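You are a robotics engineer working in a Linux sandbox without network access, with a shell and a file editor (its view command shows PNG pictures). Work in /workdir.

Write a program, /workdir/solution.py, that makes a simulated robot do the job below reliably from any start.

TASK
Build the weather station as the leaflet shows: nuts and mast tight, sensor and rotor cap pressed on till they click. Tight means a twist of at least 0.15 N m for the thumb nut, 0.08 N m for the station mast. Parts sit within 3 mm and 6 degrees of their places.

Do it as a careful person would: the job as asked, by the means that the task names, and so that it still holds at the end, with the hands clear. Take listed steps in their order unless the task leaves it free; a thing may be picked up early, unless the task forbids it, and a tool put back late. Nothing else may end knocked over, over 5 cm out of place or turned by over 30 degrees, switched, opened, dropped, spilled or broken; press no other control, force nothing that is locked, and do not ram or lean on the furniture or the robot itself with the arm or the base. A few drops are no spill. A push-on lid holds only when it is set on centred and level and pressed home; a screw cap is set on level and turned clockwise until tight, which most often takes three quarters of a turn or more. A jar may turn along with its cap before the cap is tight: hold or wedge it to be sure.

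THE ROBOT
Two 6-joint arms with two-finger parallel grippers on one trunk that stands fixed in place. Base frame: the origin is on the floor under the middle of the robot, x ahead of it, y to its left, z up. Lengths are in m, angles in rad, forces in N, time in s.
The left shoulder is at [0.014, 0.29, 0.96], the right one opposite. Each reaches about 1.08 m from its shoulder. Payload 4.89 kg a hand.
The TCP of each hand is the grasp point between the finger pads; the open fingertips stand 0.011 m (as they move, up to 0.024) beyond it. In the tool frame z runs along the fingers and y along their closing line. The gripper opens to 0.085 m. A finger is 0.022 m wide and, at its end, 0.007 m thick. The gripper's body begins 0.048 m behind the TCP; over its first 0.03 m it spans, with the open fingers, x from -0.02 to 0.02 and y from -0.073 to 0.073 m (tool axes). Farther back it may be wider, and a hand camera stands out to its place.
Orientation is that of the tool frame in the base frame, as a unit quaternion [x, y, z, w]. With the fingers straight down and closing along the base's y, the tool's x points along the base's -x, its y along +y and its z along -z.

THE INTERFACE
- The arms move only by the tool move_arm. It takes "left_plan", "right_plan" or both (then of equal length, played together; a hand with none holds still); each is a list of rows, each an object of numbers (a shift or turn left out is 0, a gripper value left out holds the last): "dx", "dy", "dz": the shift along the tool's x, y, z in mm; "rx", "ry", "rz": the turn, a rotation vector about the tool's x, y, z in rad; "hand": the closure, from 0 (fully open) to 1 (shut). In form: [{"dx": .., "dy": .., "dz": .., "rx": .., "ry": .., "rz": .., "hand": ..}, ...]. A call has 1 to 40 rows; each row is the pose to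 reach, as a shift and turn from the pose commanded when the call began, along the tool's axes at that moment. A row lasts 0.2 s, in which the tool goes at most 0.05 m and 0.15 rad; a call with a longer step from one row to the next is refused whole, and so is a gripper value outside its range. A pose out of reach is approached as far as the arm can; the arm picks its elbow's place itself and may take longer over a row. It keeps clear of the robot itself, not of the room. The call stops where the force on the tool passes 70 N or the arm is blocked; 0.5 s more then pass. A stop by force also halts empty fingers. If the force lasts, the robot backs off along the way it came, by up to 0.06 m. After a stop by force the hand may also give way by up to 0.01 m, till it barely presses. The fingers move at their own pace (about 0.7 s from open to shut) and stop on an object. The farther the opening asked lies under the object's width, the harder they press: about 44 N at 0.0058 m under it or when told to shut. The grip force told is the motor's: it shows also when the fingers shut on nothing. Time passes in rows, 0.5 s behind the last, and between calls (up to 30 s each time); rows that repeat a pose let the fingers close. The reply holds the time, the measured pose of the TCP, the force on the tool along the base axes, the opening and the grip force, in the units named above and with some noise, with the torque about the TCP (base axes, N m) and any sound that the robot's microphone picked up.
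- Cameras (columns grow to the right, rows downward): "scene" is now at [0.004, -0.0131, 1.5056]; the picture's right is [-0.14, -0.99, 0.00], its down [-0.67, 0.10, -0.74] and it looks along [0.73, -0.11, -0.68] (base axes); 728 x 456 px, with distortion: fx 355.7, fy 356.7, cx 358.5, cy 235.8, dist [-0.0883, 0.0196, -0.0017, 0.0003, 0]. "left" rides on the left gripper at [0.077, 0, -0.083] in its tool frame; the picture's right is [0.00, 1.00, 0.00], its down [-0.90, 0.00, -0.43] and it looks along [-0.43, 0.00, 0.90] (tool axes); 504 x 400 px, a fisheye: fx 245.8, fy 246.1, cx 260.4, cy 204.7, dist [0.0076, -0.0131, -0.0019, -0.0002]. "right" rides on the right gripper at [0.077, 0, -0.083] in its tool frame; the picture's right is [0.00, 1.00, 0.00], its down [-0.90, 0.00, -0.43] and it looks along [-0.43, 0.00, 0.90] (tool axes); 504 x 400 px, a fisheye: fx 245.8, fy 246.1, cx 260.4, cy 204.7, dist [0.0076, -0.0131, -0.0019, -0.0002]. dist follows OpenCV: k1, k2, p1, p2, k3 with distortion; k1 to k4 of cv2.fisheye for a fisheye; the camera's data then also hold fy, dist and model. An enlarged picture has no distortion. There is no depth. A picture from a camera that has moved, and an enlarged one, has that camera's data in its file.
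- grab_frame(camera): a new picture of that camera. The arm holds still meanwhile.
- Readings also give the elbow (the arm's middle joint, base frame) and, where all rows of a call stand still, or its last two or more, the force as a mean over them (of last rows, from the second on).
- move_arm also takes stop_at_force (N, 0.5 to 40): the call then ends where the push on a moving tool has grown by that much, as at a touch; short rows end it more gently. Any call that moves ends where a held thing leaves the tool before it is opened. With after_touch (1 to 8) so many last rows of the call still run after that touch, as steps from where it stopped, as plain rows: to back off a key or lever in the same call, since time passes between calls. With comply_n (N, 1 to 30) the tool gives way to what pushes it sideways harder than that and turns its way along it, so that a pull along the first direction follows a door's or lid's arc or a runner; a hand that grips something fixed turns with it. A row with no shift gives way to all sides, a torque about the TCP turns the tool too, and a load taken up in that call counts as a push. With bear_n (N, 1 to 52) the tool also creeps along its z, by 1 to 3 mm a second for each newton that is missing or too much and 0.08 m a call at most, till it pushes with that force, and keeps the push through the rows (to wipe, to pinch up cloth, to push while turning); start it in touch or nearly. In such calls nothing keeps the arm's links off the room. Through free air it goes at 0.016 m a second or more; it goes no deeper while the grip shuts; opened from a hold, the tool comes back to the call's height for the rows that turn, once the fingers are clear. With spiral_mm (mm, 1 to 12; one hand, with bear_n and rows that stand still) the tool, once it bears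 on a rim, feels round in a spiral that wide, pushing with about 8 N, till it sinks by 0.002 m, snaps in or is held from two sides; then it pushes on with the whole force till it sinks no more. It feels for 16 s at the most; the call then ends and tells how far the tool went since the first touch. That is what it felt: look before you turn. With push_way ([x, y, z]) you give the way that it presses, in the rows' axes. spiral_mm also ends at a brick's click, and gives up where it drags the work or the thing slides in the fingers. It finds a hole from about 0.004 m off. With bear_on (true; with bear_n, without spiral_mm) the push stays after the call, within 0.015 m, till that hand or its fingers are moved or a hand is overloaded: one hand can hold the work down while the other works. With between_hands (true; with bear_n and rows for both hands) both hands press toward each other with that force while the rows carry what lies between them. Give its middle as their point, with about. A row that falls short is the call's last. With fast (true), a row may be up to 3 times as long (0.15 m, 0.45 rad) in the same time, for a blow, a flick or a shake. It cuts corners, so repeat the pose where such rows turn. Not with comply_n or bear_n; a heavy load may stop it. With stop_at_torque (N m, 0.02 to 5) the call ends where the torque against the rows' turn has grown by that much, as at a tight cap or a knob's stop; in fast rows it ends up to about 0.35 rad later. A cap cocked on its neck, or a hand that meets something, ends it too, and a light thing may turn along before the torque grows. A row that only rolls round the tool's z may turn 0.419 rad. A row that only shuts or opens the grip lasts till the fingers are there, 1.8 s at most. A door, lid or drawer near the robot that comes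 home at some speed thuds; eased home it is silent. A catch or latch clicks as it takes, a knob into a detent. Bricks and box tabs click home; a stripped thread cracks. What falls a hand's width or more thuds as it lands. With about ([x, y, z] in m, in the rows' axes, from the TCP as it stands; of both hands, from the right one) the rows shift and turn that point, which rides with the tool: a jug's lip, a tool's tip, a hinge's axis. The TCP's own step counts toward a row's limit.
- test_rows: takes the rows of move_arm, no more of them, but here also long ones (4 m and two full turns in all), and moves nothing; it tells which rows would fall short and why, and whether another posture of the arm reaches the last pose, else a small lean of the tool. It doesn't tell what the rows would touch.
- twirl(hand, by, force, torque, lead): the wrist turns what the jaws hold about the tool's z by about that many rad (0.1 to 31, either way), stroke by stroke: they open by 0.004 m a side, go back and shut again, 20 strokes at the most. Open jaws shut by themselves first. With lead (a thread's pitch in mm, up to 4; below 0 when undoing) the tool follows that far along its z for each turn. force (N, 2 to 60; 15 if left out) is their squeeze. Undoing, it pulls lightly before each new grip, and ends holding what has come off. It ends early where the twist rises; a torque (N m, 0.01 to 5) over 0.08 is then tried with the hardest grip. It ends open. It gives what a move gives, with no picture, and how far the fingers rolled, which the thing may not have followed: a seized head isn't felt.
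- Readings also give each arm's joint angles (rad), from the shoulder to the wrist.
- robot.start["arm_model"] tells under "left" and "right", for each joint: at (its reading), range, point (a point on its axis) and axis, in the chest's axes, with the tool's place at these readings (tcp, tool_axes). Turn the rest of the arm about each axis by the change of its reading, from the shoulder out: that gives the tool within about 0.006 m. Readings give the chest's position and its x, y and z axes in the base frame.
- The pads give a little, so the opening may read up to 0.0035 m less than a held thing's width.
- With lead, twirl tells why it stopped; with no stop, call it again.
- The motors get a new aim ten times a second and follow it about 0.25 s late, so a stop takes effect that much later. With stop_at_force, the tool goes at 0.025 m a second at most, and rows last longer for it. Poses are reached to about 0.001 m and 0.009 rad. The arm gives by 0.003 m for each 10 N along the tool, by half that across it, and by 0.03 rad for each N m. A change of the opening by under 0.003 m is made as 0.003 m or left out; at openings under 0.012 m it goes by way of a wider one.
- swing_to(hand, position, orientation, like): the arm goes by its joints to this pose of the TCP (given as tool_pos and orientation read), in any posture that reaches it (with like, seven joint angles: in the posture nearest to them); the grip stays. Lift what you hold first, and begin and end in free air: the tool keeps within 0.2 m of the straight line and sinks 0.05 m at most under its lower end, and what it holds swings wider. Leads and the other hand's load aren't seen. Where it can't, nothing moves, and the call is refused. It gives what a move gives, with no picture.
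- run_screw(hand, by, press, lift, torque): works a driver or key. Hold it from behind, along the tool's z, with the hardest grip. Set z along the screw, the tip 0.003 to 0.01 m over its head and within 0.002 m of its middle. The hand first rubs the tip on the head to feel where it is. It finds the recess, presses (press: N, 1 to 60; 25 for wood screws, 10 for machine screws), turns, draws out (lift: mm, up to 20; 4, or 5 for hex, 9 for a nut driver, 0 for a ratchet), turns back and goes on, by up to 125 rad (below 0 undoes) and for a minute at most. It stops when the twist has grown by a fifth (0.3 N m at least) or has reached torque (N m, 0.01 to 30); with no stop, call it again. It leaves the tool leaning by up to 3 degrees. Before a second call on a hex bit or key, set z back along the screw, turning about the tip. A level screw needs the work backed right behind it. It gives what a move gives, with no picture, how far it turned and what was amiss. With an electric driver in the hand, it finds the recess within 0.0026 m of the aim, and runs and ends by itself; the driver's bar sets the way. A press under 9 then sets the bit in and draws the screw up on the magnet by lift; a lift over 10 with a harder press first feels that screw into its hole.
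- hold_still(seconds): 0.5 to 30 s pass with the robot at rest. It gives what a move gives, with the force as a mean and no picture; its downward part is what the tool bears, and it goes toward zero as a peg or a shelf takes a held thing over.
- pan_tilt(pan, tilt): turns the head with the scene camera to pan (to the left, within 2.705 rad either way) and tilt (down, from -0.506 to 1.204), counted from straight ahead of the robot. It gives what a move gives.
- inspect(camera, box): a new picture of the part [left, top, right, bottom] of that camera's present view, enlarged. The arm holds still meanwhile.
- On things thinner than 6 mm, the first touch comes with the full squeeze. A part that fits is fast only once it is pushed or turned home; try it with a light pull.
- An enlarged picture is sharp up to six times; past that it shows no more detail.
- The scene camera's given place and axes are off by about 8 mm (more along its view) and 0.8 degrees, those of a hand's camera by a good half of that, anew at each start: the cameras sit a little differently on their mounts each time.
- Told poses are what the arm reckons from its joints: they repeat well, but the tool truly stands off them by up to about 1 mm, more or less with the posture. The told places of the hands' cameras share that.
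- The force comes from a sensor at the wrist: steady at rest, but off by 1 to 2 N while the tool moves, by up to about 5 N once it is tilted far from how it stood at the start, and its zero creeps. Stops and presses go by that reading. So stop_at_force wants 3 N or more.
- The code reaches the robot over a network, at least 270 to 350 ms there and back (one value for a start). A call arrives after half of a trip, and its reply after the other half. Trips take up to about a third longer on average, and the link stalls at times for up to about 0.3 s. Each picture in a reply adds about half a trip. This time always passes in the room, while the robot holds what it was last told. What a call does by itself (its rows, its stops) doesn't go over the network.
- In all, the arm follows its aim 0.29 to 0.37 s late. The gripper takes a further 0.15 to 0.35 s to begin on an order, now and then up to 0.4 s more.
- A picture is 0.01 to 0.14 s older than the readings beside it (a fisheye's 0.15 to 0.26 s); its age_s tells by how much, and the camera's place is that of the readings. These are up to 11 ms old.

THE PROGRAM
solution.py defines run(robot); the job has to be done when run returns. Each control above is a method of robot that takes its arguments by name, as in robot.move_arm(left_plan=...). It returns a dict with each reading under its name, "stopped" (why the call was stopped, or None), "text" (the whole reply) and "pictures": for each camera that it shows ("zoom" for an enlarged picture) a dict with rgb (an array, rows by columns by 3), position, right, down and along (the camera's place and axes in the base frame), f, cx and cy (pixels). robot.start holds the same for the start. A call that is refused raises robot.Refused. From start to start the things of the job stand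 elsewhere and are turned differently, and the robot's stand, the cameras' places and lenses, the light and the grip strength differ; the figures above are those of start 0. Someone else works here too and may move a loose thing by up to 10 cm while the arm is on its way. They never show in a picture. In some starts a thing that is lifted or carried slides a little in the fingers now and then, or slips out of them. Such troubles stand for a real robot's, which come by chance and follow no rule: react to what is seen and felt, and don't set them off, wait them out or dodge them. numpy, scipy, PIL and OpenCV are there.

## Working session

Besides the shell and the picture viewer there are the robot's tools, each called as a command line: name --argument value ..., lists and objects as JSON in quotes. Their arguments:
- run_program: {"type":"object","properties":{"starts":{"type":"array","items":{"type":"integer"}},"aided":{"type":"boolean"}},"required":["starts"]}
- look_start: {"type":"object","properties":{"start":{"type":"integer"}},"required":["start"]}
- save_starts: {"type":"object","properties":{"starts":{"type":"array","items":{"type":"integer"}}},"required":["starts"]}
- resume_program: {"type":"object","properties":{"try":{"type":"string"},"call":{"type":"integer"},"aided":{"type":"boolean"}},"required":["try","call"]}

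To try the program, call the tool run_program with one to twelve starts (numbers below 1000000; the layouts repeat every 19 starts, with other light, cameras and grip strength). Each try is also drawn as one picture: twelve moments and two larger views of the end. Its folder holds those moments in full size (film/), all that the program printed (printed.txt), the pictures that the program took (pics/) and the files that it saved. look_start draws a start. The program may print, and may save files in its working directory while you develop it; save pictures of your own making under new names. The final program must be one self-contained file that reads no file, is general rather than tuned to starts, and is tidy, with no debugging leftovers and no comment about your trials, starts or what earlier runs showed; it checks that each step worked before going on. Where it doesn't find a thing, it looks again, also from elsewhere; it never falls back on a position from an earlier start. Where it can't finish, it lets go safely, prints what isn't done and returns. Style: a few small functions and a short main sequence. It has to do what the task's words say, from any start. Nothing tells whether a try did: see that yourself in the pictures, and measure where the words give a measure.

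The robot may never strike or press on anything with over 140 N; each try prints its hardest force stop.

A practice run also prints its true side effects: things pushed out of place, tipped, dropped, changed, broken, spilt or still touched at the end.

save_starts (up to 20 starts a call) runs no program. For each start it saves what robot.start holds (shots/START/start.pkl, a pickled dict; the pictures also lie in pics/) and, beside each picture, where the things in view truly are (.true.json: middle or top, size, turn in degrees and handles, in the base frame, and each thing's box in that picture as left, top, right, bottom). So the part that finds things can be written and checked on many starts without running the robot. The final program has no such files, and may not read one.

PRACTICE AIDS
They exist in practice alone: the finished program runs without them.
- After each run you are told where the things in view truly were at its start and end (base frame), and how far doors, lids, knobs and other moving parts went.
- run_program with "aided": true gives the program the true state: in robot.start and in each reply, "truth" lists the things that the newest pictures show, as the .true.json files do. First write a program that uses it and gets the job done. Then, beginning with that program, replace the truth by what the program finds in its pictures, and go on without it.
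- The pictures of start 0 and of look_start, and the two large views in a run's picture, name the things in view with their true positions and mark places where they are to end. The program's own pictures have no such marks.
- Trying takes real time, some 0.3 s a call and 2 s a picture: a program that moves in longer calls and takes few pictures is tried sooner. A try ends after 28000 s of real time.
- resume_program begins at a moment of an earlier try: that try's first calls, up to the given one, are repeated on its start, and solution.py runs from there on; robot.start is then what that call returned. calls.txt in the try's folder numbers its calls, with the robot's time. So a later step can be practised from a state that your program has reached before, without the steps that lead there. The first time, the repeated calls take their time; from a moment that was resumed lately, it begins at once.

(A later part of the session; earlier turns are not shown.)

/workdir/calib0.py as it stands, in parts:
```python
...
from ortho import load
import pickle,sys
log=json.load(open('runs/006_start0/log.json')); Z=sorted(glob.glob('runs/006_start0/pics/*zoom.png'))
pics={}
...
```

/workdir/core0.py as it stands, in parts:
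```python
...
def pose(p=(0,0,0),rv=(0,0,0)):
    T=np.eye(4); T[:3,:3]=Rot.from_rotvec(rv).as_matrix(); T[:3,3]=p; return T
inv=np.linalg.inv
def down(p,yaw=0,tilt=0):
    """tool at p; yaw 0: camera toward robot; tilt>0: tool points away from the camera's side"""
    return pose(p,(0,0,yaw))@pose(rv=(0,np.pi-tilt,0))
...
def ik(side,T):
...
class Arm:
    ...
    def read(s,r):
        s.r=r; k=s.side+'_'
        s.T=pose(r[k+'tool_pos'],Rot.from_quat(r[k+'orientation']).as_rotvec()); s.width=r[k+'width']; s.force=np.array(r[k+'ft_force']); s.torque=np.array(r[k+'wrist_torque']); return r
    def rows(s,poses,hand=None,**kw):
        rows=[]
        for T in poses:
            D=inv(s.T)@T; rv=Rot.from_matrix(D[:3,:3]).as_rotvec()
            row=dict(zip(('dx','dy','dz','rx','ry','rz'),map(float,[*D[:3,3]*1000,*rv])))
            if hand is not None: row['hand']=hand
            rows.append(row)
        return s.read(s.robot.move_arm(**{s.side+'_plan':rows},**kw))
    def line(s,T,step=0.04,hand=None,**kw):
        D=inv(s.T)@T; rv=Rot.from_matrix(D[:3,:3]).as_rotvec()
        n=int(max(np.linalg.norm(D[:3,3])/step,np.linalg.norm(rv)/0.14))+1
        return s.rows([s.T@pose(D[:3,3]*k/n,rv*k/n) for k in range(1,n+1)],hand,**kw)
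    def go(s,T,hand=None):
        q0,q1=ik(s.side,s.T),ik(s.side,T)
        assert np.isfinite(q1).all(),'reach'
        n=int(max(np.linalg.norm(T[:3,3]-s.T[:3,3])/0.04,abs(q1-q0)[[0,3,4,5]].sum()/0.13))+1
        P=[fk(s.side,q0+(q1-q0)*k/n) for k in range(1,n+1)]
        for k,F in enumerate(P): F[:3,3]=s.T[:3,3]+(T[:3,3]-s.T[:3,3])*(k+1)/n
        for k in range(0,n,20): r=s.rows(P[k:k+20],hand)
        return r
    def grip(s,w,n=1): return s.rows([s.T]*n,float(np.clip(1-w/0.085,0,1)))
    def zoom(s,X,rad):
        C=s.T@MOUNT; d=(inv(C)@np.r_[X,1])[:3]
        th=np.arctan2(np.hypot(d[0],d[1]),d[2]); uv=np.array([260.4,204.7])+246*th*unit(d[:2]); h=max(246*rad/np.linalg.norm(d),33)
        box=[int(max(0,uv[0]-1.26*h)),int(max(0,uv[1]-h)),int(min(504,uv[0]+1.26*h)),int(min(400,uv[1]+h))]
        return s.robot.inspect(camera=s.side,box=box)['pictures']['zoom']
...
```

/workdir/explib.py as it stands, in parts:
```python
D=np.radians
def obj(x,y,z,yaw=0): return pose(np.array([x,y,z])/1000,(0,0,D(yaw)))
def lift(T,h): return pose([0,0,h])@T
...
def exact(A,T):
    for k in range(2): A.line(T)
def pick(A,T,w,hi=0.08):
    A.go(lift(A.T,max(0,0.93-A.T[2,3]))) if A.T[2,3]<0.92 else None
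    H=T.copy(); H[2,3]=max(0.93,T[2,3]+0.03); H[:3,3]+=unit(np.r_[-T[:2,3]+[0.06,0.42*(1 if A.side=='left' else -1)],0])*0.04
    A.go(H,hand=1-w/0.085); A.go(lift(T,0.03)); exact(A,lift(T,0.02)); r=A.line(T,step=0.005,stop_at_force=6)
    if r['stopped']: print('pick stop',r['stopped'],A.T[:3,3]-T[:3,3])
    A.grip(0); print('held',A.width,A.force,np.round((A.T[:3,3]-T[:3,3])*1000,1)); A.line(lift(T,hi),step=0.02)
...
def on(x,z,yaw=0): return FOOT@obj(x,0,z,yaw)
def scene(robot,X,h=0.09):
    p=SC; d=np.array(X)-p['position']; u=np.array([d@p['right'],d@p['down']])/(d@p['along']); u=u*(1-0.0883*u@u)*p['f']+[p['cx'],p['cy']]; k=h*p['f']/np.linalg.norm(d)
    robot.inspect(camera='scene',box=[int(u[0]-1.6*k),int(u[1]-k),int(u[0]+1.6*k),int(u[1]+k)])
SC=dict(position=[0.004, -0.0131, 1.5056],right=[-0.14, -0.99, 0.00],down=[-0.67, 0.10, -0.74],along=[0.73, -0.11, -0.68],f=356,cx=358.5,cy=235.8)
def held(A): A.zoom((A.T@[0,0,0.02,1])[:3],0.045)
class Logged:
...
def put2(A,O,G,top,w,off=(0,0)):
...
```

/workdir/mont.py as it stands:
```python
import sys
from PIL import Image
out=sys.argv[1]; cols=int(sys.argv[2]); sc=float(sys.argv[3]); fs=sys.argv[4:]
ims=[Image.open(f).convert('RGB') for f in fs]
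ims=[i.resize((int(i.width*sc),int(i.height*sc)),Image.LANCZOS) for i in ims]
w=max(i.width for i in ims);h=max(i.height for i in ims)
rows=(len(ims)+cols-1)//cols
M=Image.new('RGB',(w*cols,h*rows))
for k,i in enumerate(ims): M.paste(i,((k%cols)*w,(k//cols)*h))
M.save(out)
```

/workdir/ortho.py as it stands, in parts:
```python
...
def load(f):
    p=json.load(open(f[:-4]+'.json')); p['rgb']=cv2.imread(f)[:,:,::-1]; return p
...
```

resume_program --try "012_start19" --call 150

```text
start 19: the program ran to its end; ended at 576 s after 143 calls; force stops 0; side effects: none; picture: runs/013_start19/film.png
truly, at the start (base frame, m): station foot middle [0.877, -0.193, 0.802], turned 4.0 degrees; shield louvre middle [0.716, -0.094, 0.747], turned -63.0 degrees; shield louvre middle [0.786, 0.075, 0.747], turned -165.0 degrees; shield roof middle [0.906, -0.068, 0.753], turned 163.0 degrees; shield spacer middle [0.654, 0.22, 0.748], turned -5.0 degrees; shield spacer middle [0.674, 0.137, 0.748], turned -108.0 degrees; shield spacer middle [0.695, 0.072, 0.748], turned 75.0 degrees; shield spacer middle [0.96, 0.329, 0.748], turned -37.0 degrees; shield spacer middle [0.801, -0.103, 0.748], turned 88.0 degrees; shield spacer middle [0.913, 0.021, 0.748], turned -134.0 degrees; wind vane middle [0.988, -0.43, 0.754], turned 120.0 degrees; spindle collar middle [0.638, -0.512, 0.749], turned 122.0 degrees; rotor hub middle [0.785, -0.629, 0.748], turned 140.0 degrees; wind cup middle [0.657, -0.436, 0.748], turned 53.0 degrees; wind cup middle [0.757, -0.432, 0.756], turned 144.0 degrees; wind cup middle [0.651, -0.268, 0.747], turned 112.0 degrees
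truly, at the end (base frame, m): station foot middle [0.877, -0.193, 0.802], turned 4.0 degrees; shield louvre middle [0.876, -0.193, 0.802], turned 4.0 degrees; shield louvre middle [0.877, -0.193, 0.818], turned -176.0 degrees; shield roof middle [0.877, -0.193, 0.843], turned -176.0 degrees; shield spacer middle [0.654, 0.22, 0.748], turned -5.0 degrees; shield spacer middle [0.838, -0.196, 0.817], turned -95.0 degrees; shield spacer middle [0.914, -0.191, 0.798], turned -14.0 degrees; shield spacer middle [0.839, -0.196, 0.836], turned -118.0 degrees; shield spacer middle [0.838, -0.195, 0.798], turned 2.0 degrees; shield spacer middle [0.915, -0.19, 0.829], turned 163.0 degrees; wind vane middle [0.988, -0.43, 0.754], turned 120.0 degrees; spindle collar middle [0.638, -0.512, 0.749], turned 122.0 degrees; rotor hub middle [0.785, -0.629, 0.748], turned 140.0 degrees; wind cup middle [0.657, -0.436, 0.748], turned 53.0 degrees; wind cup middle [0.757, -0.432, 0.756], turned 144.0 degrees; wind cup middle [0.651, -0.268, 0.747], turned 112.0 degrees
nce the first touch: [0.0009, 0.0018, 0.0001]
[ 1.   1.9 50.9] [-4.6 -0.1  8.3]
[61 move_arm] w=0.0405,0.0 stopped in row 3 (right hand): force
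put [ 1.3  1.9 50.9] [-2.2  0.9  3.6] 0.0
held 0.054 [0.9 0.8 0.8] [ 0.2 -0.1  0.5]
[75 move_arm] w=0.0405,0.054 stopped in row 16 (right hand): force
put [-0.2 -0.3 -0.5] [1.  1.1 0.4] 0.054
held 0.0144 [0.  0.5 0.7] [-0.5  0.9  0. ]
[90 move_arm] w=0.0405,0.0144 stopped in row 13 (right hand): force
put [-0.1  0.1 -0.4] [1.5 0.1 0.2] 0.0144
held 0.0141 [0.2 0.  0.5] [ 0.  -0.1  0. ]
[105 move_arm] w=0.0405,0.0141 stopped in row 5 (right hand): force
put [ 0.5  0.1 34.5] [ 0.4  0.5 -0.1] 0.0141
[107 move_arm] w=0.0405,0.0141 the right tool went since the first touch: [0.0014, 0.0004, -0.0021] | stopped in row 3 (right hand): it sank and bears again, or is held from two sides; the commanded pose is now the measured one
[ 1.8  0.  -6.6] [0.  0.1 1.4]
put [ 1.8  0.  -6.6] [0.4 0.5 3.4] 0.0141
held 0.0543 [0.6 0.9 0.4] [ 0.1 -0.4  0.3]
[119 move_arm] w=0.0405,0.0543 right hand out of reach, approached as far as the arm can: row 1 (row 1: joint 3 at its end (1 is at the shoulder); short by 0.012 m and 0.0 rad)
[123 move_arm] w=0.0405,0.054 stopped in row 12 (right hand): force
put [ 0.  -0.3 -0.9] [ 0.6  1.  -0.1] 0.054
held 0.0 [ 1.   0.4 -0.5] [ 0.  -0.2  0.4]
[140 move_arm] w=0.0405,0.0 stopped in row 5 (right hand): force
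put [-0.4  0.2 -2.4] [0.5 0.7 0.8] 0.0
[142 twirl] w=0.0405,0.0 fingers rolled: 0.0 | strokes: 0 | stopped: the jaws are shut, and hold nothing
[-0.4  0.2 -2.4] [ 0.7  0.9 -0.1] [-0.11  0.08  0.02] 575.8
t: 575.8
left_tool_pos: [0.5502, 0.4491, 1.0521]
left_orientation: [0.001, 1.0, 0.002, 0.002]
left_ft_force: [-0.2, 0.0, -0.1]
left_mean force: [-0.35, 0.03, -0.22]
left_wrist_torque: [0.01, 0.0, 0.01]
left_width: 0.0405
left_finger_force: 0.1
left_joint angles: [-0.335, -0.023, 0.0, 1.829, 1.81, 1.573, -0.337]
left_elbow: [0.0531, 0.4099, 1.3851]
right_tool_pos: [0.8387, -0.1956, 0.8881]
right_orientation: [-0.038, 0.999, 0.001, -0.002]
right_ft_force: [0.7, 0.9, -0.1]
right_mean force: [0.65, 0.76, 0.01]
right_wrist_torque: [-0.11, 0.08, 0.02]
right_width: 0.0
right_finger_force: 29.4
right_joint angles: [0.113, 0.862, 0.0, 0.984, 1.843, 1.569, 0.038]
right_elbow: [0.3798, -0.376, 1.237]
chest position: [0.0, -0.0001, 0.9601]
chest axes: [[1.0, 0.0, 0.0], [0.0, 1.0, 0.0], [0.0, 0.0, 1.0]]
head pan, tilt: [-0.079, 0.757]
fingers rolled: 0.0
strokes: 0
stopped: the jaws are shut, and hold nothing
```

```bash
cd /workdir && head -24 runs/013_start19/printed.txt; python3 mont.py tmp/a.png 3 0.8 runs/013_start19/pics/*zoom.png runs/013_start19/film/11*
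```

```text
[6 move_arm] w=0.0401,0.03 stopped in row 5 (left hand): force
pick stop stopped in row 5 (left hand): the force on the tool changed by as much as was asked; the commanded pose now lies on the row's line, as far along as the tool got [-0.0002 -0.0004  0.0045]
held 0.0 [-0.9  0.2  4.8] [ 0.2 -0.6  7.4]
[8 move_arm] w=0.0,0.03 stopped in row 3 (left hand): the held thing left the tool; the commanded pose is now the measured one
put [ 0.2  0.1 -3.6] [-0.1  0.5 -0.3] []
held 0.0 [-0.3  0.6 -0.5] [ 0.2  0.2 -0.1]
put [-0.4 -0.4 -3. ] [0.4 0.2 0. ] []
held 0.0243 [ 0.5 -0.4 -0.1] [-0.2 -0.3  0.3]
put [ 0.  -0.2  0.3] [-1.1  0.2  4.6] []
held 0.0 [ 1.   0.3 -0.1] [0.  0.2 0.5]
[58 move_arm] w=0.0405,0.0 stopped in row 5 (right hand): force
put [ 0.   0.1 51. ] [0.3 0.9 0.7] 0.0
[60 move_arm] w=0.0405,0.0 the right tool went since the first touch: [0.0009, 0.0018, 0.0001]
[ 1.   1.9 50.9] [-4.6 -0.1  8.3]
[61 move_arm] w=0.0405,0.0 stopped in row 3 (right hand): force
put [ 1.3  1.9 50.9] [-2.2  0.9  3.6] 0.0
held 0.054 [0.9 0.8 0.8] [ 0.2 -0.1  0.5]
[75 move_arm] w=0.0405,0.054 stopped in row 16 (right hand): force
put [-0.2 -0.3 -0.5] [1.  1.1 0.4] 0.054
held 0.0144 [0.  0.5 0.7] [-0.5  0.9  0. ]
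[90 move_arm] w=0.0405,0.0144 stopped in row 13 (right hand): force
put [-0.1  0.1 -0.4] [1.5 0.1 0.2] 0.0144
held 0.0141 [0.2 0.  0.5] [ 0.  -0.1  0. ]
[105 move_arm] w=0.0405,0.0141 stopped in row 5 (right hand): force
```

View /workdir/tmp/a.png

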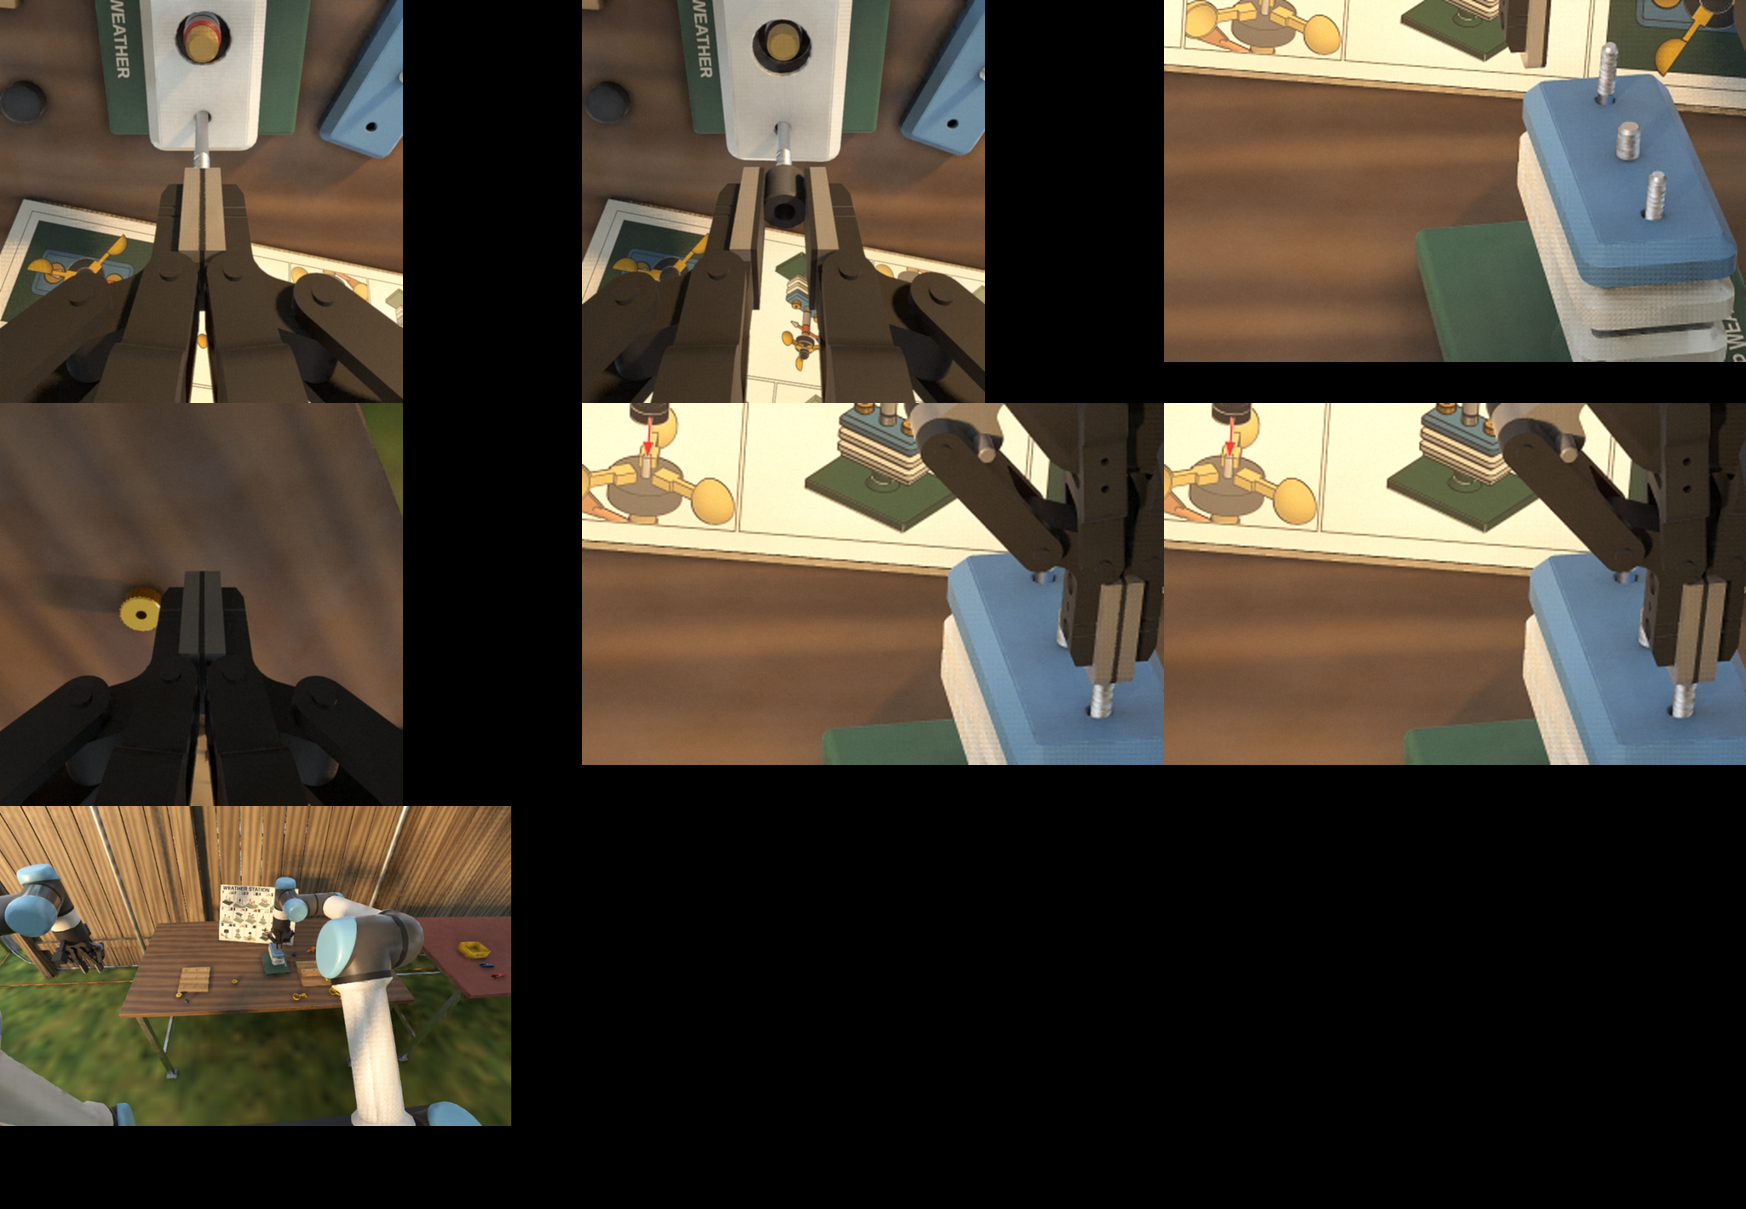

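```bash
cd /workdir && tail -3 runs/013_start19/calls.txt; python3 - <<'EOF'
s=open('explib.py').read()
s=s.replace("SC=dict(position=[0.004, -0.0131, 1.5056],right=[-0.14, -0.99, 0.00],down=[-0.67, 0.10, -0.74],along=[0.73, -0.11, -0.68],f=356,cx=358.5,cy=235.8)","import pickle\nSC=%r"%{k:v for k,v in __import__('json').load(open('runs/010_start19/pics/000_scene.json')).items() if k in('position','right','down','along','f','cx','cy')})
open('explib.py','w').write(s)
EOF
grep '^SC' explib.py
cat > exp.py <<'EOF'
def screw(robot,R,T,tq,z):
    for k in range(4):
        r=R.read(robot.twirl(hand='right',by=20,lead=1,torque=tq)); print(np.round((R.T[:3,3]-T[:3,3])*1000,1),R.force,R.torque,r['t']); scene(robot,[.877,-.193,z],0.05)
        if r['stopped']: break
def run(robot):
    robot=Logged(robot)
    L,R=Arm(robot,'left'),Arm(robot,'right')
    G=down([0,0,0.0255]); X=[.877,-.193,.93]
    pick(R,obj(760,10,740,60)@G,0.04); held(R)
    T=on(-37.6,125)@G
    R.line(lift(R.T,0.08)); R.go(lift(T,0.02)); exact(R,lift(T,0.004))
    r=R.line(lift(T,-0.02),step=0.003,stop_at_force=5); print('put',np.round((R.T[:3,3]-T[:3,3])*1000,1),R.force,R.width); scene(robot,[.877,-.193,.85],0.04); held(R)
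    screw(robot,R,T,0.2,.85)
    R.line(lift(R.T,0.06)); R.go(down([0.80,-0.4,1.0]))
    G=down([0,0,0.1]); M=obj(859.5,-530,748)@G
    R.go(lift(M,0.08),hand=0.75); exact(R,lift(M,0.05)); R.line(M,step=0.01,stop_at_force=5); R.grip(0); print('mast',R.width); R.line(lift(M,0.02),step=0.004);print(R.force); R.line(lift(M,0.13)); held(R)
    T=on(0,119)@G; R.go(lift(T,0.015)); exact(R,lift(T,0.004))
    r=R.line(lift(T,-0.02),step=0.003,stop_at_force=5); print('put',np.round((R.T[:3,3]-T[:3,3])*1000,1),R.force,R.width); scene(robot,[.877,-.193,.87],0.04); held(R)
    screw(robot,R,T,0.11,.87)
    R.grip(0.03); R.line(lift(R.T,0.06)); R.go(down([0.80,-0.4,1.0]))
    def to(O,z,yaw,G,w):
        H=R.T.copy(); H[:3,3]=[0.82,-0.33,1.02]; R.go(H); put2(R,on(0,z,yaw),G,0.968,w); scene(robot,X,0.07); H=R.T.copy(); H[:3,3]=[0.82,-0.35,1.02]; R.go(H)
    G=down([0,0,0.028],np.pi); pick(R,obj(981,-418,740,120)@G,0.035,0.03); held(R); to(None,158.5,180,G,0.035)
    G=down([0,0,0.028]); pick(R,obj(638.3,-511.3,740)@G,0.035); to(None,176,0,G,0.035)
    G=down([0,0,0.026],D(-50)); pick(R,obj(785.1,-629.1,740,20)@G,0.068); held(R); to(None,194,90-4.2,G,0.068)
    C=np.eye(4); C[:3,:3]=Rot.from_euler('ZYX',[113.6,-10,90.1],degrees=True).as_matrix(); C[:3,3]=[.6584,-.2939,.7465]
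    G=np.eye(4); G[:3,:3]=np.array([[1,0,0],[0,0,1],[0,-1,0]]).T; G[:3,3]=[.043,.0017+.016,.004]; print(np.linalg.det(G[:3,:3]),ik('right',C@G))
    pick(R,C@G,0.048); held(R)
    S=obj(876.6,-193+13.4,740+209.6,90)@G; print(ik('right',S))
    R.go(down([0.65,-0.2,1.03],D(-90))); R.go(pose([-0.1,0,0.05])@S); R.line(lift(S,0.03)); exact(R,lift(S,0.016)); held(R); R.zoom([.8766,-.18,.955],0.03); scene(robot,X,0.07)
    r=R.line(lift(S,-0.004),step=0.002,stop_at_force=5); print('cup',np.round((R.T[:3,3]-S[:3,3])*1000,1),R.force,R.width); R.zoom([.8766,-.18,.955],0.03); scene(robot,X,0.07)
EOF
cat core0.py explib.py exp.py > solution.py
```

```text
291 573.1 s inspect
292 575.8 s twirl
293 576.1 s inspect
SC={'position': [0.0039, -0.007, 1.5041], 'right': [-0.0782, -0.9969, 0.0], 'down': [-0.6854, 0.0538, -0.7262], 'along': [0.724, -0.0568, -0.6875], 'f': 330.0, 'cx': 358.5, 'cy': 235.8}
```

resume_program --try "013_start19" --call 293

```text
start 19: the program ran to its end; ended at 1053 s after 120 calls; force stops 0; side effects: wx cup2 is still touched; picture: runs/014_start19/film.png
truly, at the start (base frame, m): station foot middle [0.877, -0.193, 0.802], turned 4.0 degrees; shield louvre middle [0.716, -0.094, 0.747], turned -63.0 degrees; shield louvre middle [0.786, 0.075, 0.747], turned -165.0 degrees; shield roof middle [0.906, -0.068, 0.753], turned 163.0 degrees; shield spacer middle [0.654, 0.22, 0.748], turned -5.0 degrees; shield spacer middle [0.674, 0.137, 0.748], turned -108.0 degrees; shield spacer middle [0.695, 0.072, 0.748], turned 75.0 degrees; shield spacer middle [0.96, 0.329, 0.748], turned -37.0 degrees; shield spacer middle [0.801, -0.103, 0.748], turned 88.0 degrees; shield spacer middle [0.913, 0.021, 0.748], turned -134.0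 degrees; wind vane middle [0.988, -0.43, 0.754], turned 120.0 degrees; spindle collar middle [0.638, -0.512, 0.749], turned 122.0 degrees; rotor hub middle [0.785, -0.629, 0.748], turned 140.0 degrees; wind cup middle [0.657, -0.436, 0.748], turned 53.0 degrees; wind cup middle [0.757, -0.432, 0.756], turned 144.0 degrees; wind cup middle [0.651, -0.268, 0.747], turned 112.0 degrees
truly, at the end (base frame, m): station foot middle [0.877, -0.193, 0.802], turned 4.0 degrees; shield louvre middle [0.876, -0.193, 0.802], turned 4.0 degrees; shield louvre middle [0.878, -0.193, 0.821], turned -176.0 degrees; shield roof middle [0.876, -0.193, 0.846], turned -177.0 degrees; shield spacer middle [0.654, 0.22, 0.748], turned -5.0 degrees; shield spacer middle [0.838, -0.196, 0.836], turned -119.0 degrees; shield spacer middle [0.914, -0.191, 0.836], turned 163.0 degrees; wind vane middle [0.89, -0.192, 0.913], turned -177.0 degrees; spindle collar middle [0.876, -0.193, 0.926], turned 126.0 degrees; rotor hub middle [0.876, -0.193, 0.943], turned -150.0 degrees; wind cup middle [0.657, -0.436, 0.748], turned 53.0 degrees; wind cup middle [0.757, -0.432, 0.756], turned 144.0 degrees; wind cup middle [0.88, -0.152, 0.967], turned 90.0 degrees; air sensor middle [0.877, -0.193, 0.807], turned 156.0 degrees; thumb nut middle [0.686, 0.257, 0.747], turned -121.0 degrees; thumb nut middle [0.839, -0.196, 0.854], turned 103.0 degrees
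held 0.0239 [0.7 0.5 0.2] [-0.1  0.2 -0.5]
[14 move_arm] w=0.0405,0.0239 stopped in row 8 (right hand): force
put [ -0.3  -0.2 -12.6] [1.1 0.2 1.2] 0.0239
[17 twirl] w=0.0405,0.0359 fingers rolled: 18.326 | strokes: 7
[  0.6  -0.  -15.9] [0.4 0.7 0.1] [-0.1   0.04  0.02] 669.5
[19 twirl] w=0.0405,0.0359 fingers rolled: 15.708 | strokes: 6
[  0.1  -0.3 -18.7] [ 0.4  0.1 -0.8] [-0.02  0.03  0.  ] 735.3
[21 twirl] w=0.0405,0.0359 fingers rolled: 3.944 | strokes: 4 | stopped: the twist at the wrist rose to the torque asked for
[ -0.   -0.2 -19.5] [ 0.3  0.2 -0.2] [-0.01  0.02  0.01] 772.0
mast 0.0061
[ 1.1  0.1 -1.4]
[36 move_arm] w=0.0405,0.0061 stopped in row 6 (right hand): force
put [-0.6 -0.3 -7.9] [0.2 0.8 0.2] 0.0061
[39 twirl] w=0.0405,0.0127 fingers rolled: 18.326 | strokes: 7
[ -0.5  -0.3 -11.1] [ 0.2 -0.1 -0.2] [0.01 0.02 0.  ] 863.2
[41 twirl] w=0.0405,0.0127 fingers rolled: 3.77 | strokes: 5 | stopped: it turns too hard, or the strokes slip, at about 0.10 N m
[ -0.8  -0.3 -12. ] [ 0.5  0.2 -0.7] [-0.04  0.06  0.  ] 911.4
held 0.0192 [0.  0.8 0.2] [-0.1  0.7  0.1]
[59 move_arm] w=0.0405,0.0192 stopped in row 4 (right hand): force
put [ 0.4 -0.1 68.1] [-0.7  0.6  0.2] 0.0192
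[61 move_arm] w=0.0405,0.0192 the right tool went since the first touch: [-0.0005, -0.0002, -0.0675] | stopped in row 3 (right hand): it sank and bears again, or is held from two sides; the commanded pose is now the measured one
[-0.7 -0.4  0.2] [0.3 0.5 0.7]
[62 move_arm] w=0.0405,0.0192 stopped in row 3 (right hand): force
put [-0.7 -0.4  0.2] [0.6 0.8 0. ] 0.0192
held 0.0181 [ 0.8  0.6 -0.3] [ 0.2 -0.5 -0.9]
[79 move_arm] w=0.0405,0.0181 stopped in row 16 (right hand): force
put [-0.4 -0.3 -0.1] [0.4 0.3 0.8] 0.0181
held 0.0492 [ 0.4  1.  -0.5] [ 0.6 -0.3  0.5]
[97 move_arm] w=0.0405,0.0492 stopped in row 12 (right hand): force
put [ 0.  -0.4  1.1] [0.9 0.2 1.3] 0.0492
1.0 [-0.01432924  0.96707038  1.81023288 -0.07437656  0.15804758 -1.13852421]
held 0.0315 [ 0.9  0.2 -0.3] [-0.6 -0.7 -0.3]
[ 0.25460729  0.50343975  1.42159655  1.57079633 -0.25460729 -1.57079633]
[118 move_arm] w=0.0405,0.0315 stopped in row 5 (right hand): force
cup [-0.   0.5 13.7] [0.7 2.1 3.3] 0.0315
```

```bash
cd /workdir; cat runs/014_start19/printed.txt | head -c 3000; python3 mont.py tmp/a.png 5 0.66 runs/014_start19/pics/*zoom.png
```

```text
held 0.0239 [0.7 0.5 0.2] [-0.1  0.2 -0.5]
[14 move_arm] w=0.0405,0.0239 stopped in row 8 (right hand): force
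put [ -0.3  -0.2 -12.6] [1.1 0.2 1.2] 0.0239
[17 twirl] w=0.0405,0.0359 fingers rolled: 18.326 | strokes: 7
[  0.6  -0.  -15.9] [0.4 0.7 0.1] [-0.1   0.04  0.02] 669.5
[19 twirl] w=0.0405,0.0359 fingers rolled: 15.708 | strokes: 6
[  0.1  -0.3 -18.7] [ 0.4  0.1 -0.8] [-0.02  0.03  0.  ] 735.3
[21 twirl] w=0.0405,0.0359 fingers rolled: 3.944 | strokes: 4 | stopped: the twist at the wrist rose to the torque asked for
[ -0.   -0.2 -19.5] [ 0.3  0.2 -0.2] [-0.01  0.02  0.01] 772.0
mast 0.0061
[ 1.1  0.1 -1.4]
[36 move_arm] w=0.0405,0.0061 stopped in row 6 (right hand): force
put [-0.6 -0.3 -7.9] [0.2 0.8 0.2] 0.0061
[39 twirl] w=0.0405,0.0127 fingers rolled: 18.326 | strokes: 7
[ -0.5  -0.3 -11.1] [ 0.2 -0.1 -0.2] [0.01 0.02 0.  ] 863.2
[41 twirl] w=0.0405,0.0127 fingers rolled: 3.77 | strokes: 5 | stopped: it turns too hard, or the strokes slip, at about 0.10 N m
[ -0.8  -0.3 -12. ] [ 0.5  0.2 -0.7] [-0.04  0.06  0.  ] 911.4
held 0.0192 [0.  0.8 0.2] [-0.1  0.7  0.1]
[59 move_arm] w=0.0405,0.0192 stopped in row 4 (right hand): force
put [ 0.4 -0.1 68.1] [-0.7  0.6  0.2] 0.0192
[61 move_arm] w=0.0405,0.0192 the right tool went since the first touch: [-0.0005, -0.0002, -0.0675] | stopped in row 3 (right hand): it sank and bears again, or is held from two sides; the commanded pose is now the measured one
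[-0.7 -0.4  0.2] [0.3 0.5 0.7]
[62 move_arm] w=0.0405,0.0192 stopped in row 3 (right hand): force
put [-0.7 -0.4  0.2] [0.6 0.8 0. ] 0.0192
held 0.0181 [ 0.8  0.6 -0.3] [ 0.2 -0.5 -0.9]
[79 move_arm] w=0.0405,0.0181 stopped in row 16 (right hand): force
put [-0.4 -0.3 -0.1] [0.4 0.3 0.8] 0.0181
held 0.0492 [ 0.4  1.  -0.5] [ 0.6 -0.3  0.5]
[97 move_arm] w=0.0405,0.0492 stopped in row 12 (right hand): force
put [ 0.  -0.4  1.1] [0.9 0.2 1.3] 0.0492
1.0 [-0.01432924  0.96707038  1.81023288 -0.07437656  0.15804758 -1.13852421]
held 0.0315 [ 0.9  0.2 -0.3] [-0.6 -0.7 -0.3]
[ 0.25460729  0.50343975  1.42159655  1.57079633 -0.25460729 -1.57079633]
[118 move_arm] w=0.0405,0.0315 stopped in row 5 (right hand): force
cup [-0.   0.5 13.7] [0.7 2.1 3.3] 0.0315
```

View /workdir/tmp/a.png

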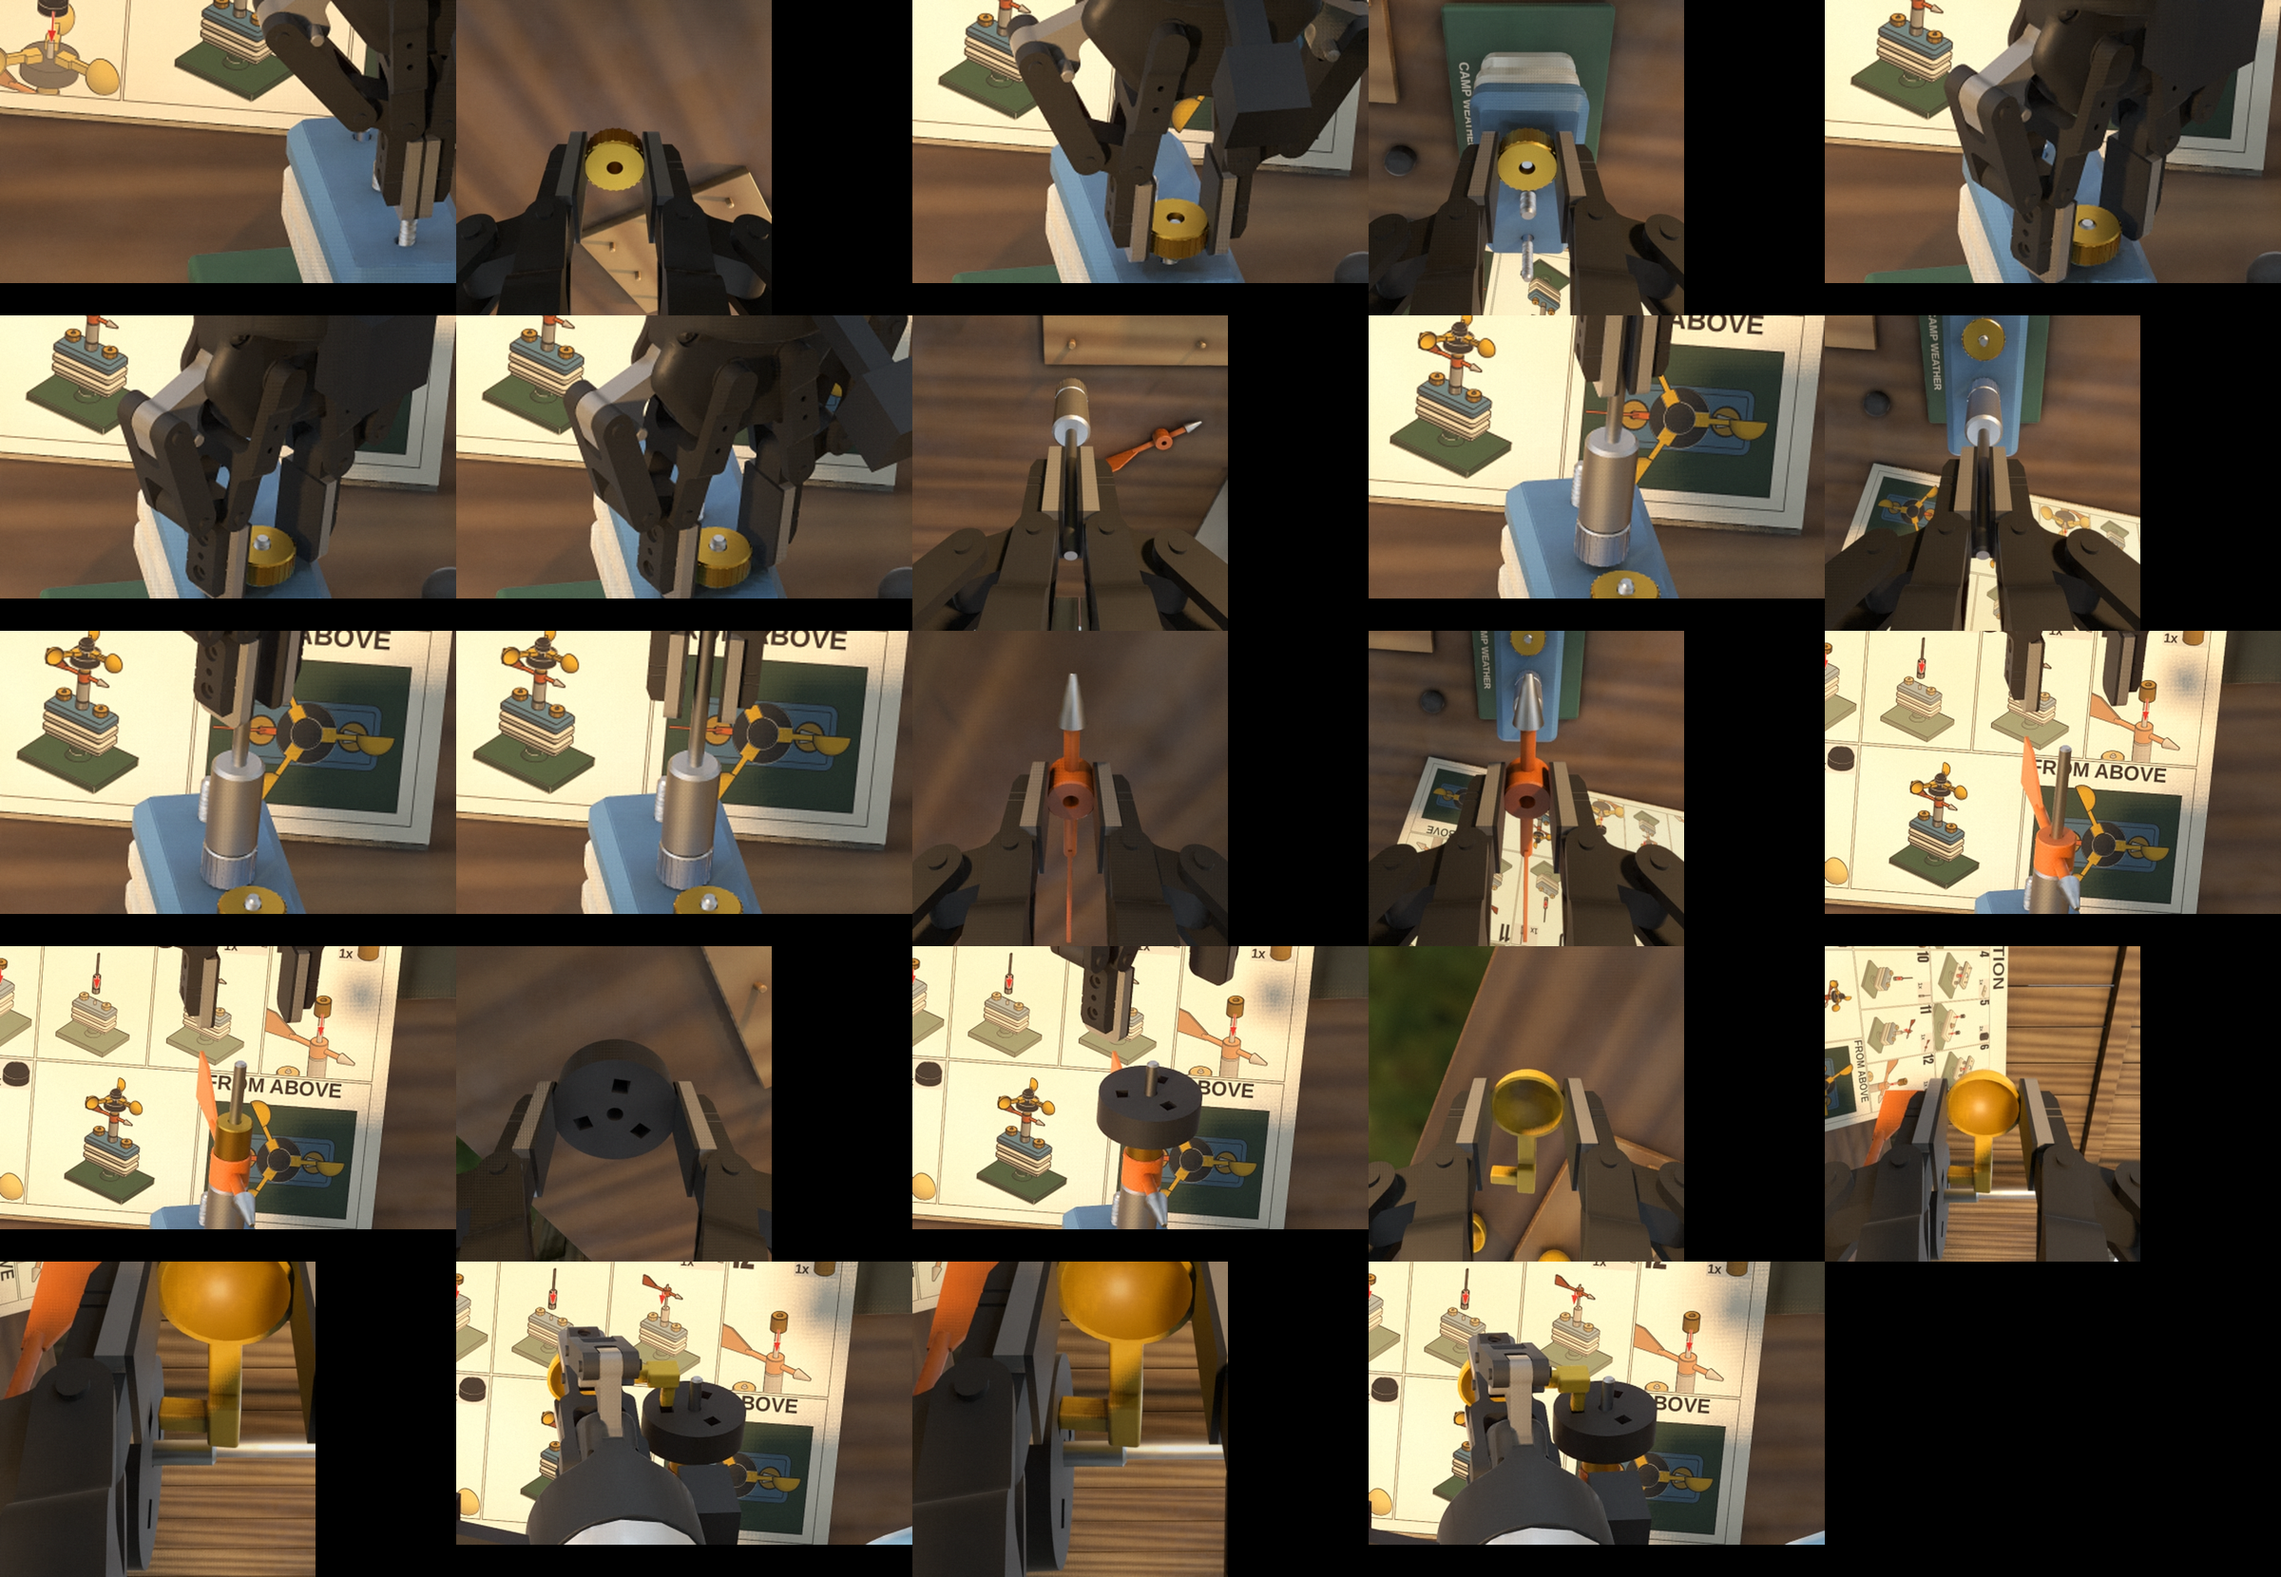

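```bash
cd /workdir
tail -2 runs/014_start19/calls.txt
cat > exp.py <<'EOF'
def run(robot):
    robot=Logged(robot)
    L,R=Arm(robot,'left'),Arm(robot,'right'); X=[.877,-.193,.94]
    G=np.eye(4); G[:3,:3]=np.array([[1,0,0],[0,0,1],[0,-1,0]]).T; G[:3,3]=[.043,.0017+.016,.004]
    S=obj(876.6,-193+13.4,740+209.6,90)@G
    def st(n): print(n,np.round((R.T[:3,3]-S[:3,3])*1000,1),R.force,R.torque,R.width,R.r['t'])
    R.rows([R.T]*3,bear_n=6,spiral_mm=3,push_way=[0,-1,0]); st('spiral'); R.zoom([.8766,-.18,.955],0.03); scene(robot,X,0.05)
    R.line(lift(R.T,-0.012),step=0.002,stop_at_force=10); st('press'); R.zoom([.8766,-.18,.955],0.03)
    R.grip(0.044); R.line(R.T@pose([0,0,-0.06]),step=0.02); scene(robot,X,0.05); R.zoom([.8766,-.18,.955],0.05)
    R.line(pose([-0.05,0,0.05])@R.T); R.go(down([0.75,-0.2,1.03],D(-45)))
    H=obj(876.6,-193,740+209.6,90); B=H@down([0.0225,0,0.0255],D(-180))
    print(ik('right',B))
    R.go(lift(B,0.025),hand=0.72); R.zoom([.8766,-.18,.955],0.05); exact(R,lift(B,0.015)); R.line(B,step=0.003,stop_at_force=5); R.grip(0); print('block',R.width,R.force,R.T[:3,3]-B[:3,3])
    R.line(lift(B,-0.005),step=0.001,stop_at_force=10); print('down',R.force,R.T[:3,3]-B[:3,3]); B0=R.T.copy()
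    for a in(30,120):
        c=pose(H[:3,3]); P=[c@pose(rv=(0,0,D(k)))@inv(c)@B0 for k in range(6 if a==30 else 36,a+1,6)]
        R.rows(P,stop_at_force=10); print('turn',R.force,R.torque); scene(robot,X,0.05)
    R.grip(0.024); R.line(lift(R.T,0.03)); R.go(down([0.8,-0.32,1.02])); scene(robot,X,0.06)
    G=down([0,0,0.0255]); pick(R,obj(945.5,-304,740,-90)@G,0.04,0.03); held(R)
    R.go(down([0.8,-0.35,1.02])); T=on(0,228)@G
    R.go(lift(T,0.02)); exact(R,lift(T,0.004)); held(R)
    R.line(lift(T,-0.02),step=0.003,stop_at_force=5); print('cap',np.round((R.T[:3,3]-T[:3,3])*1000,1),R.force,R.width)
    R.rows([R.T]*3,bear_n=8,spiral_mm=3); print('cap',np.round((R.T[:3,3]-T[:3,3])*1000,1),R.force,R.width); scene(robot,X,0.05)
    for f in(15,25,35):
        R.rows([R.T]*8,bear_n=f); print('cap',np.round((R.T[:3,3]-T[:3,3])*1000,1),R.force,R.width)
    R.grip(0.04); R.line(lift(R.T,0.03)); R.go(down([0.8,-0.35,1.02])); scene(robot,X,0.05)
EOF
cat core0.py explib.py exp.py > solution.py
```

```text
412 1051.8 s inspect
413 1052.3 s inspect
```

resume_program --try "014_start19" --call 411

```text
start 19: the program ran to its end; ended at 1151 s after 50 calls; force stops 0; side effects: none; picture: runs/015_start19/film.png
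truly, at the start (base frame, m): station foot middle [0.877, -0.193, 0.802], turned 4.0 degrees; shield louvre middle [0.716, -0.094, 0.747], turned -63.0 degrees; shield louvre middle [0.786, 0.075, 0.747], turned -165.0 degrees; shield roof middle [0.906, -0.068, 0.753], turned 163.0 degrees; shield spacer middle [0.654, 0.22, 0.748], turned -5.0 degrees; shield spacer middle [0.674, 0.137, 0.748], turned -108.0 degrees; shield spacer middle [0.695, 0.072, 0.748], turned 75.0 degrees; shield spacer middle [0.96, 0.329, 0.748], turned -37.0 degrees; shield spacer middle [0.801, -0.103, 0.748], turned 88.0 degrees; shield spacer middle [0.913, 0.021, 0.748], turned -134.0 degrees; wind vane middle [0.988, -0.43, 0.754], turned 120.0 degrees; spindle collar middle [0.638, -0.512, 0.749], turned 122.0 degrees; rotor hub middle [0.785, -0.629, 0.748], turned 140.0 degrees; wind cup middle [0.657, -0.436, 0.748], turned 53.0 degrees; wind cup middle [0.757, -0.432, 0.756], turned 144.0 degrees; wind cup middle [0.651, -0.268, 0.747], turned 112.0 degrees
truly, at the end (base frame, m): station foot middle [0.877, -0.193, 0.802], turned 4.0 degrees; shield louvre middle [0.876, -0.193, 0.802], turned 4.0 degrees; shield louvre middle [0.878, -0.193, 0.821], turned -176.0 degrees; shield roof middle [0.876, -0.193, 0.846], turned -176.0 degrees; shield spacer middle [0.654, 0.22, 0.748], turned -5.0 degrees; wind vane middle [0.889, -0.189, 0.913], turned -162.0 degrees; spindle collar middle [0.876, -0.193, 0.926], turned -122.0 degrees; rotor hub middle [0.876, -0.194, 0.943], turned -39.0 degrees; wind cup middle [0.657, -0.436, 0.748], turned 53.0 degrees; wind cup middle [0.757, -0.432, 0.756], turned 144.0 degrees; wind cup middle [0.96, 0.202, 0.747], turned 119.0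 degrees; thumb nut middle [0.686, 0.257, 0.747], turned -121.0 degrees; thumb nut middle [0.839, -0.196, 0.854], turned 103.0 degrees; station mast middle [0.876, -0.193, 0.907], turned 20.0 degrees; rotor cap middle [0.876, -0.193, 0.968], turned -170.0 degrees; rotor board middle [0.8, -0.43, 0.753], turned -90.0 degrees
[1 move_arm] w=0.0405,0.0315 the right tool went since the first touch: [-0.0014, -0.0009, -0.003]
spiral [-1.5 -0.  10.2] [1.  3.3 5.8] [-0.15  0.16 -0.04] 0.0315 1069.1
press [-1.6 -1.  -3.2] [-0.3  2.8  3.1] [-0.08  0.19 -0.18] 0.0289 1072.6
[7 move_arm] w=0.0405,0.0445 heard: thud
[ 1.38942301e-01  5.96005828e-01  5.48718089e-01 -1.69608299e-17
 -1.21284492e-16 -1.70973863e+00]
block 0.0 [ 0.5  0.2 -0.7] [-0.0003  0.0003 -0.0005]
down [0.5 2.1 5.8] [-0.0003  0.0004 -0.0009]
turn [0.5 2.3 5. ] [-0.07  0.16 -0.01]
turn [-1.3  1.2  3.3] [-0.05  0.11  0.01]
held 0.0256 [ 0.9  0.6 -1.2] [0.1 0.1 0.6]
[41 move_arm] w=0.0405,0.0256 stopped in row 5 (right hand): force
cap [-0.5 -0.1 -1.2] [-0.5  0.8 -0.6] 0.0256
[42 move_arm] w=0.0405,0.0256 the right tool went since the first touch: [-0.0004, -0.0002, -0.0053] | stopped in row 3 (right hand): it sank and bears again, or is held from two sides; the commanded pose is now the measured one
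cap [-1.1 -0.4 -6.5] [0.4 0.8 0.9] 0.0256
[44 move_arm] w=0.0405,0.0256 heard: snap
cap [-1.1 -0.4 -7.7] [-2.6  0.4 15.4] 0.0256
cap [-1.1 -0.3 -7.9] [-0.6  0.3 24.6] 0.0256
cap [ -0.4  -0.2 -16. ] [-1.8  0.1 31.2] 0.0249
```

```bash
cd /workdir; python3 mont.py tmp/a.png 5 0.66 runs/015_start19/pics/*zoom.png
```

```text
(no output)
```

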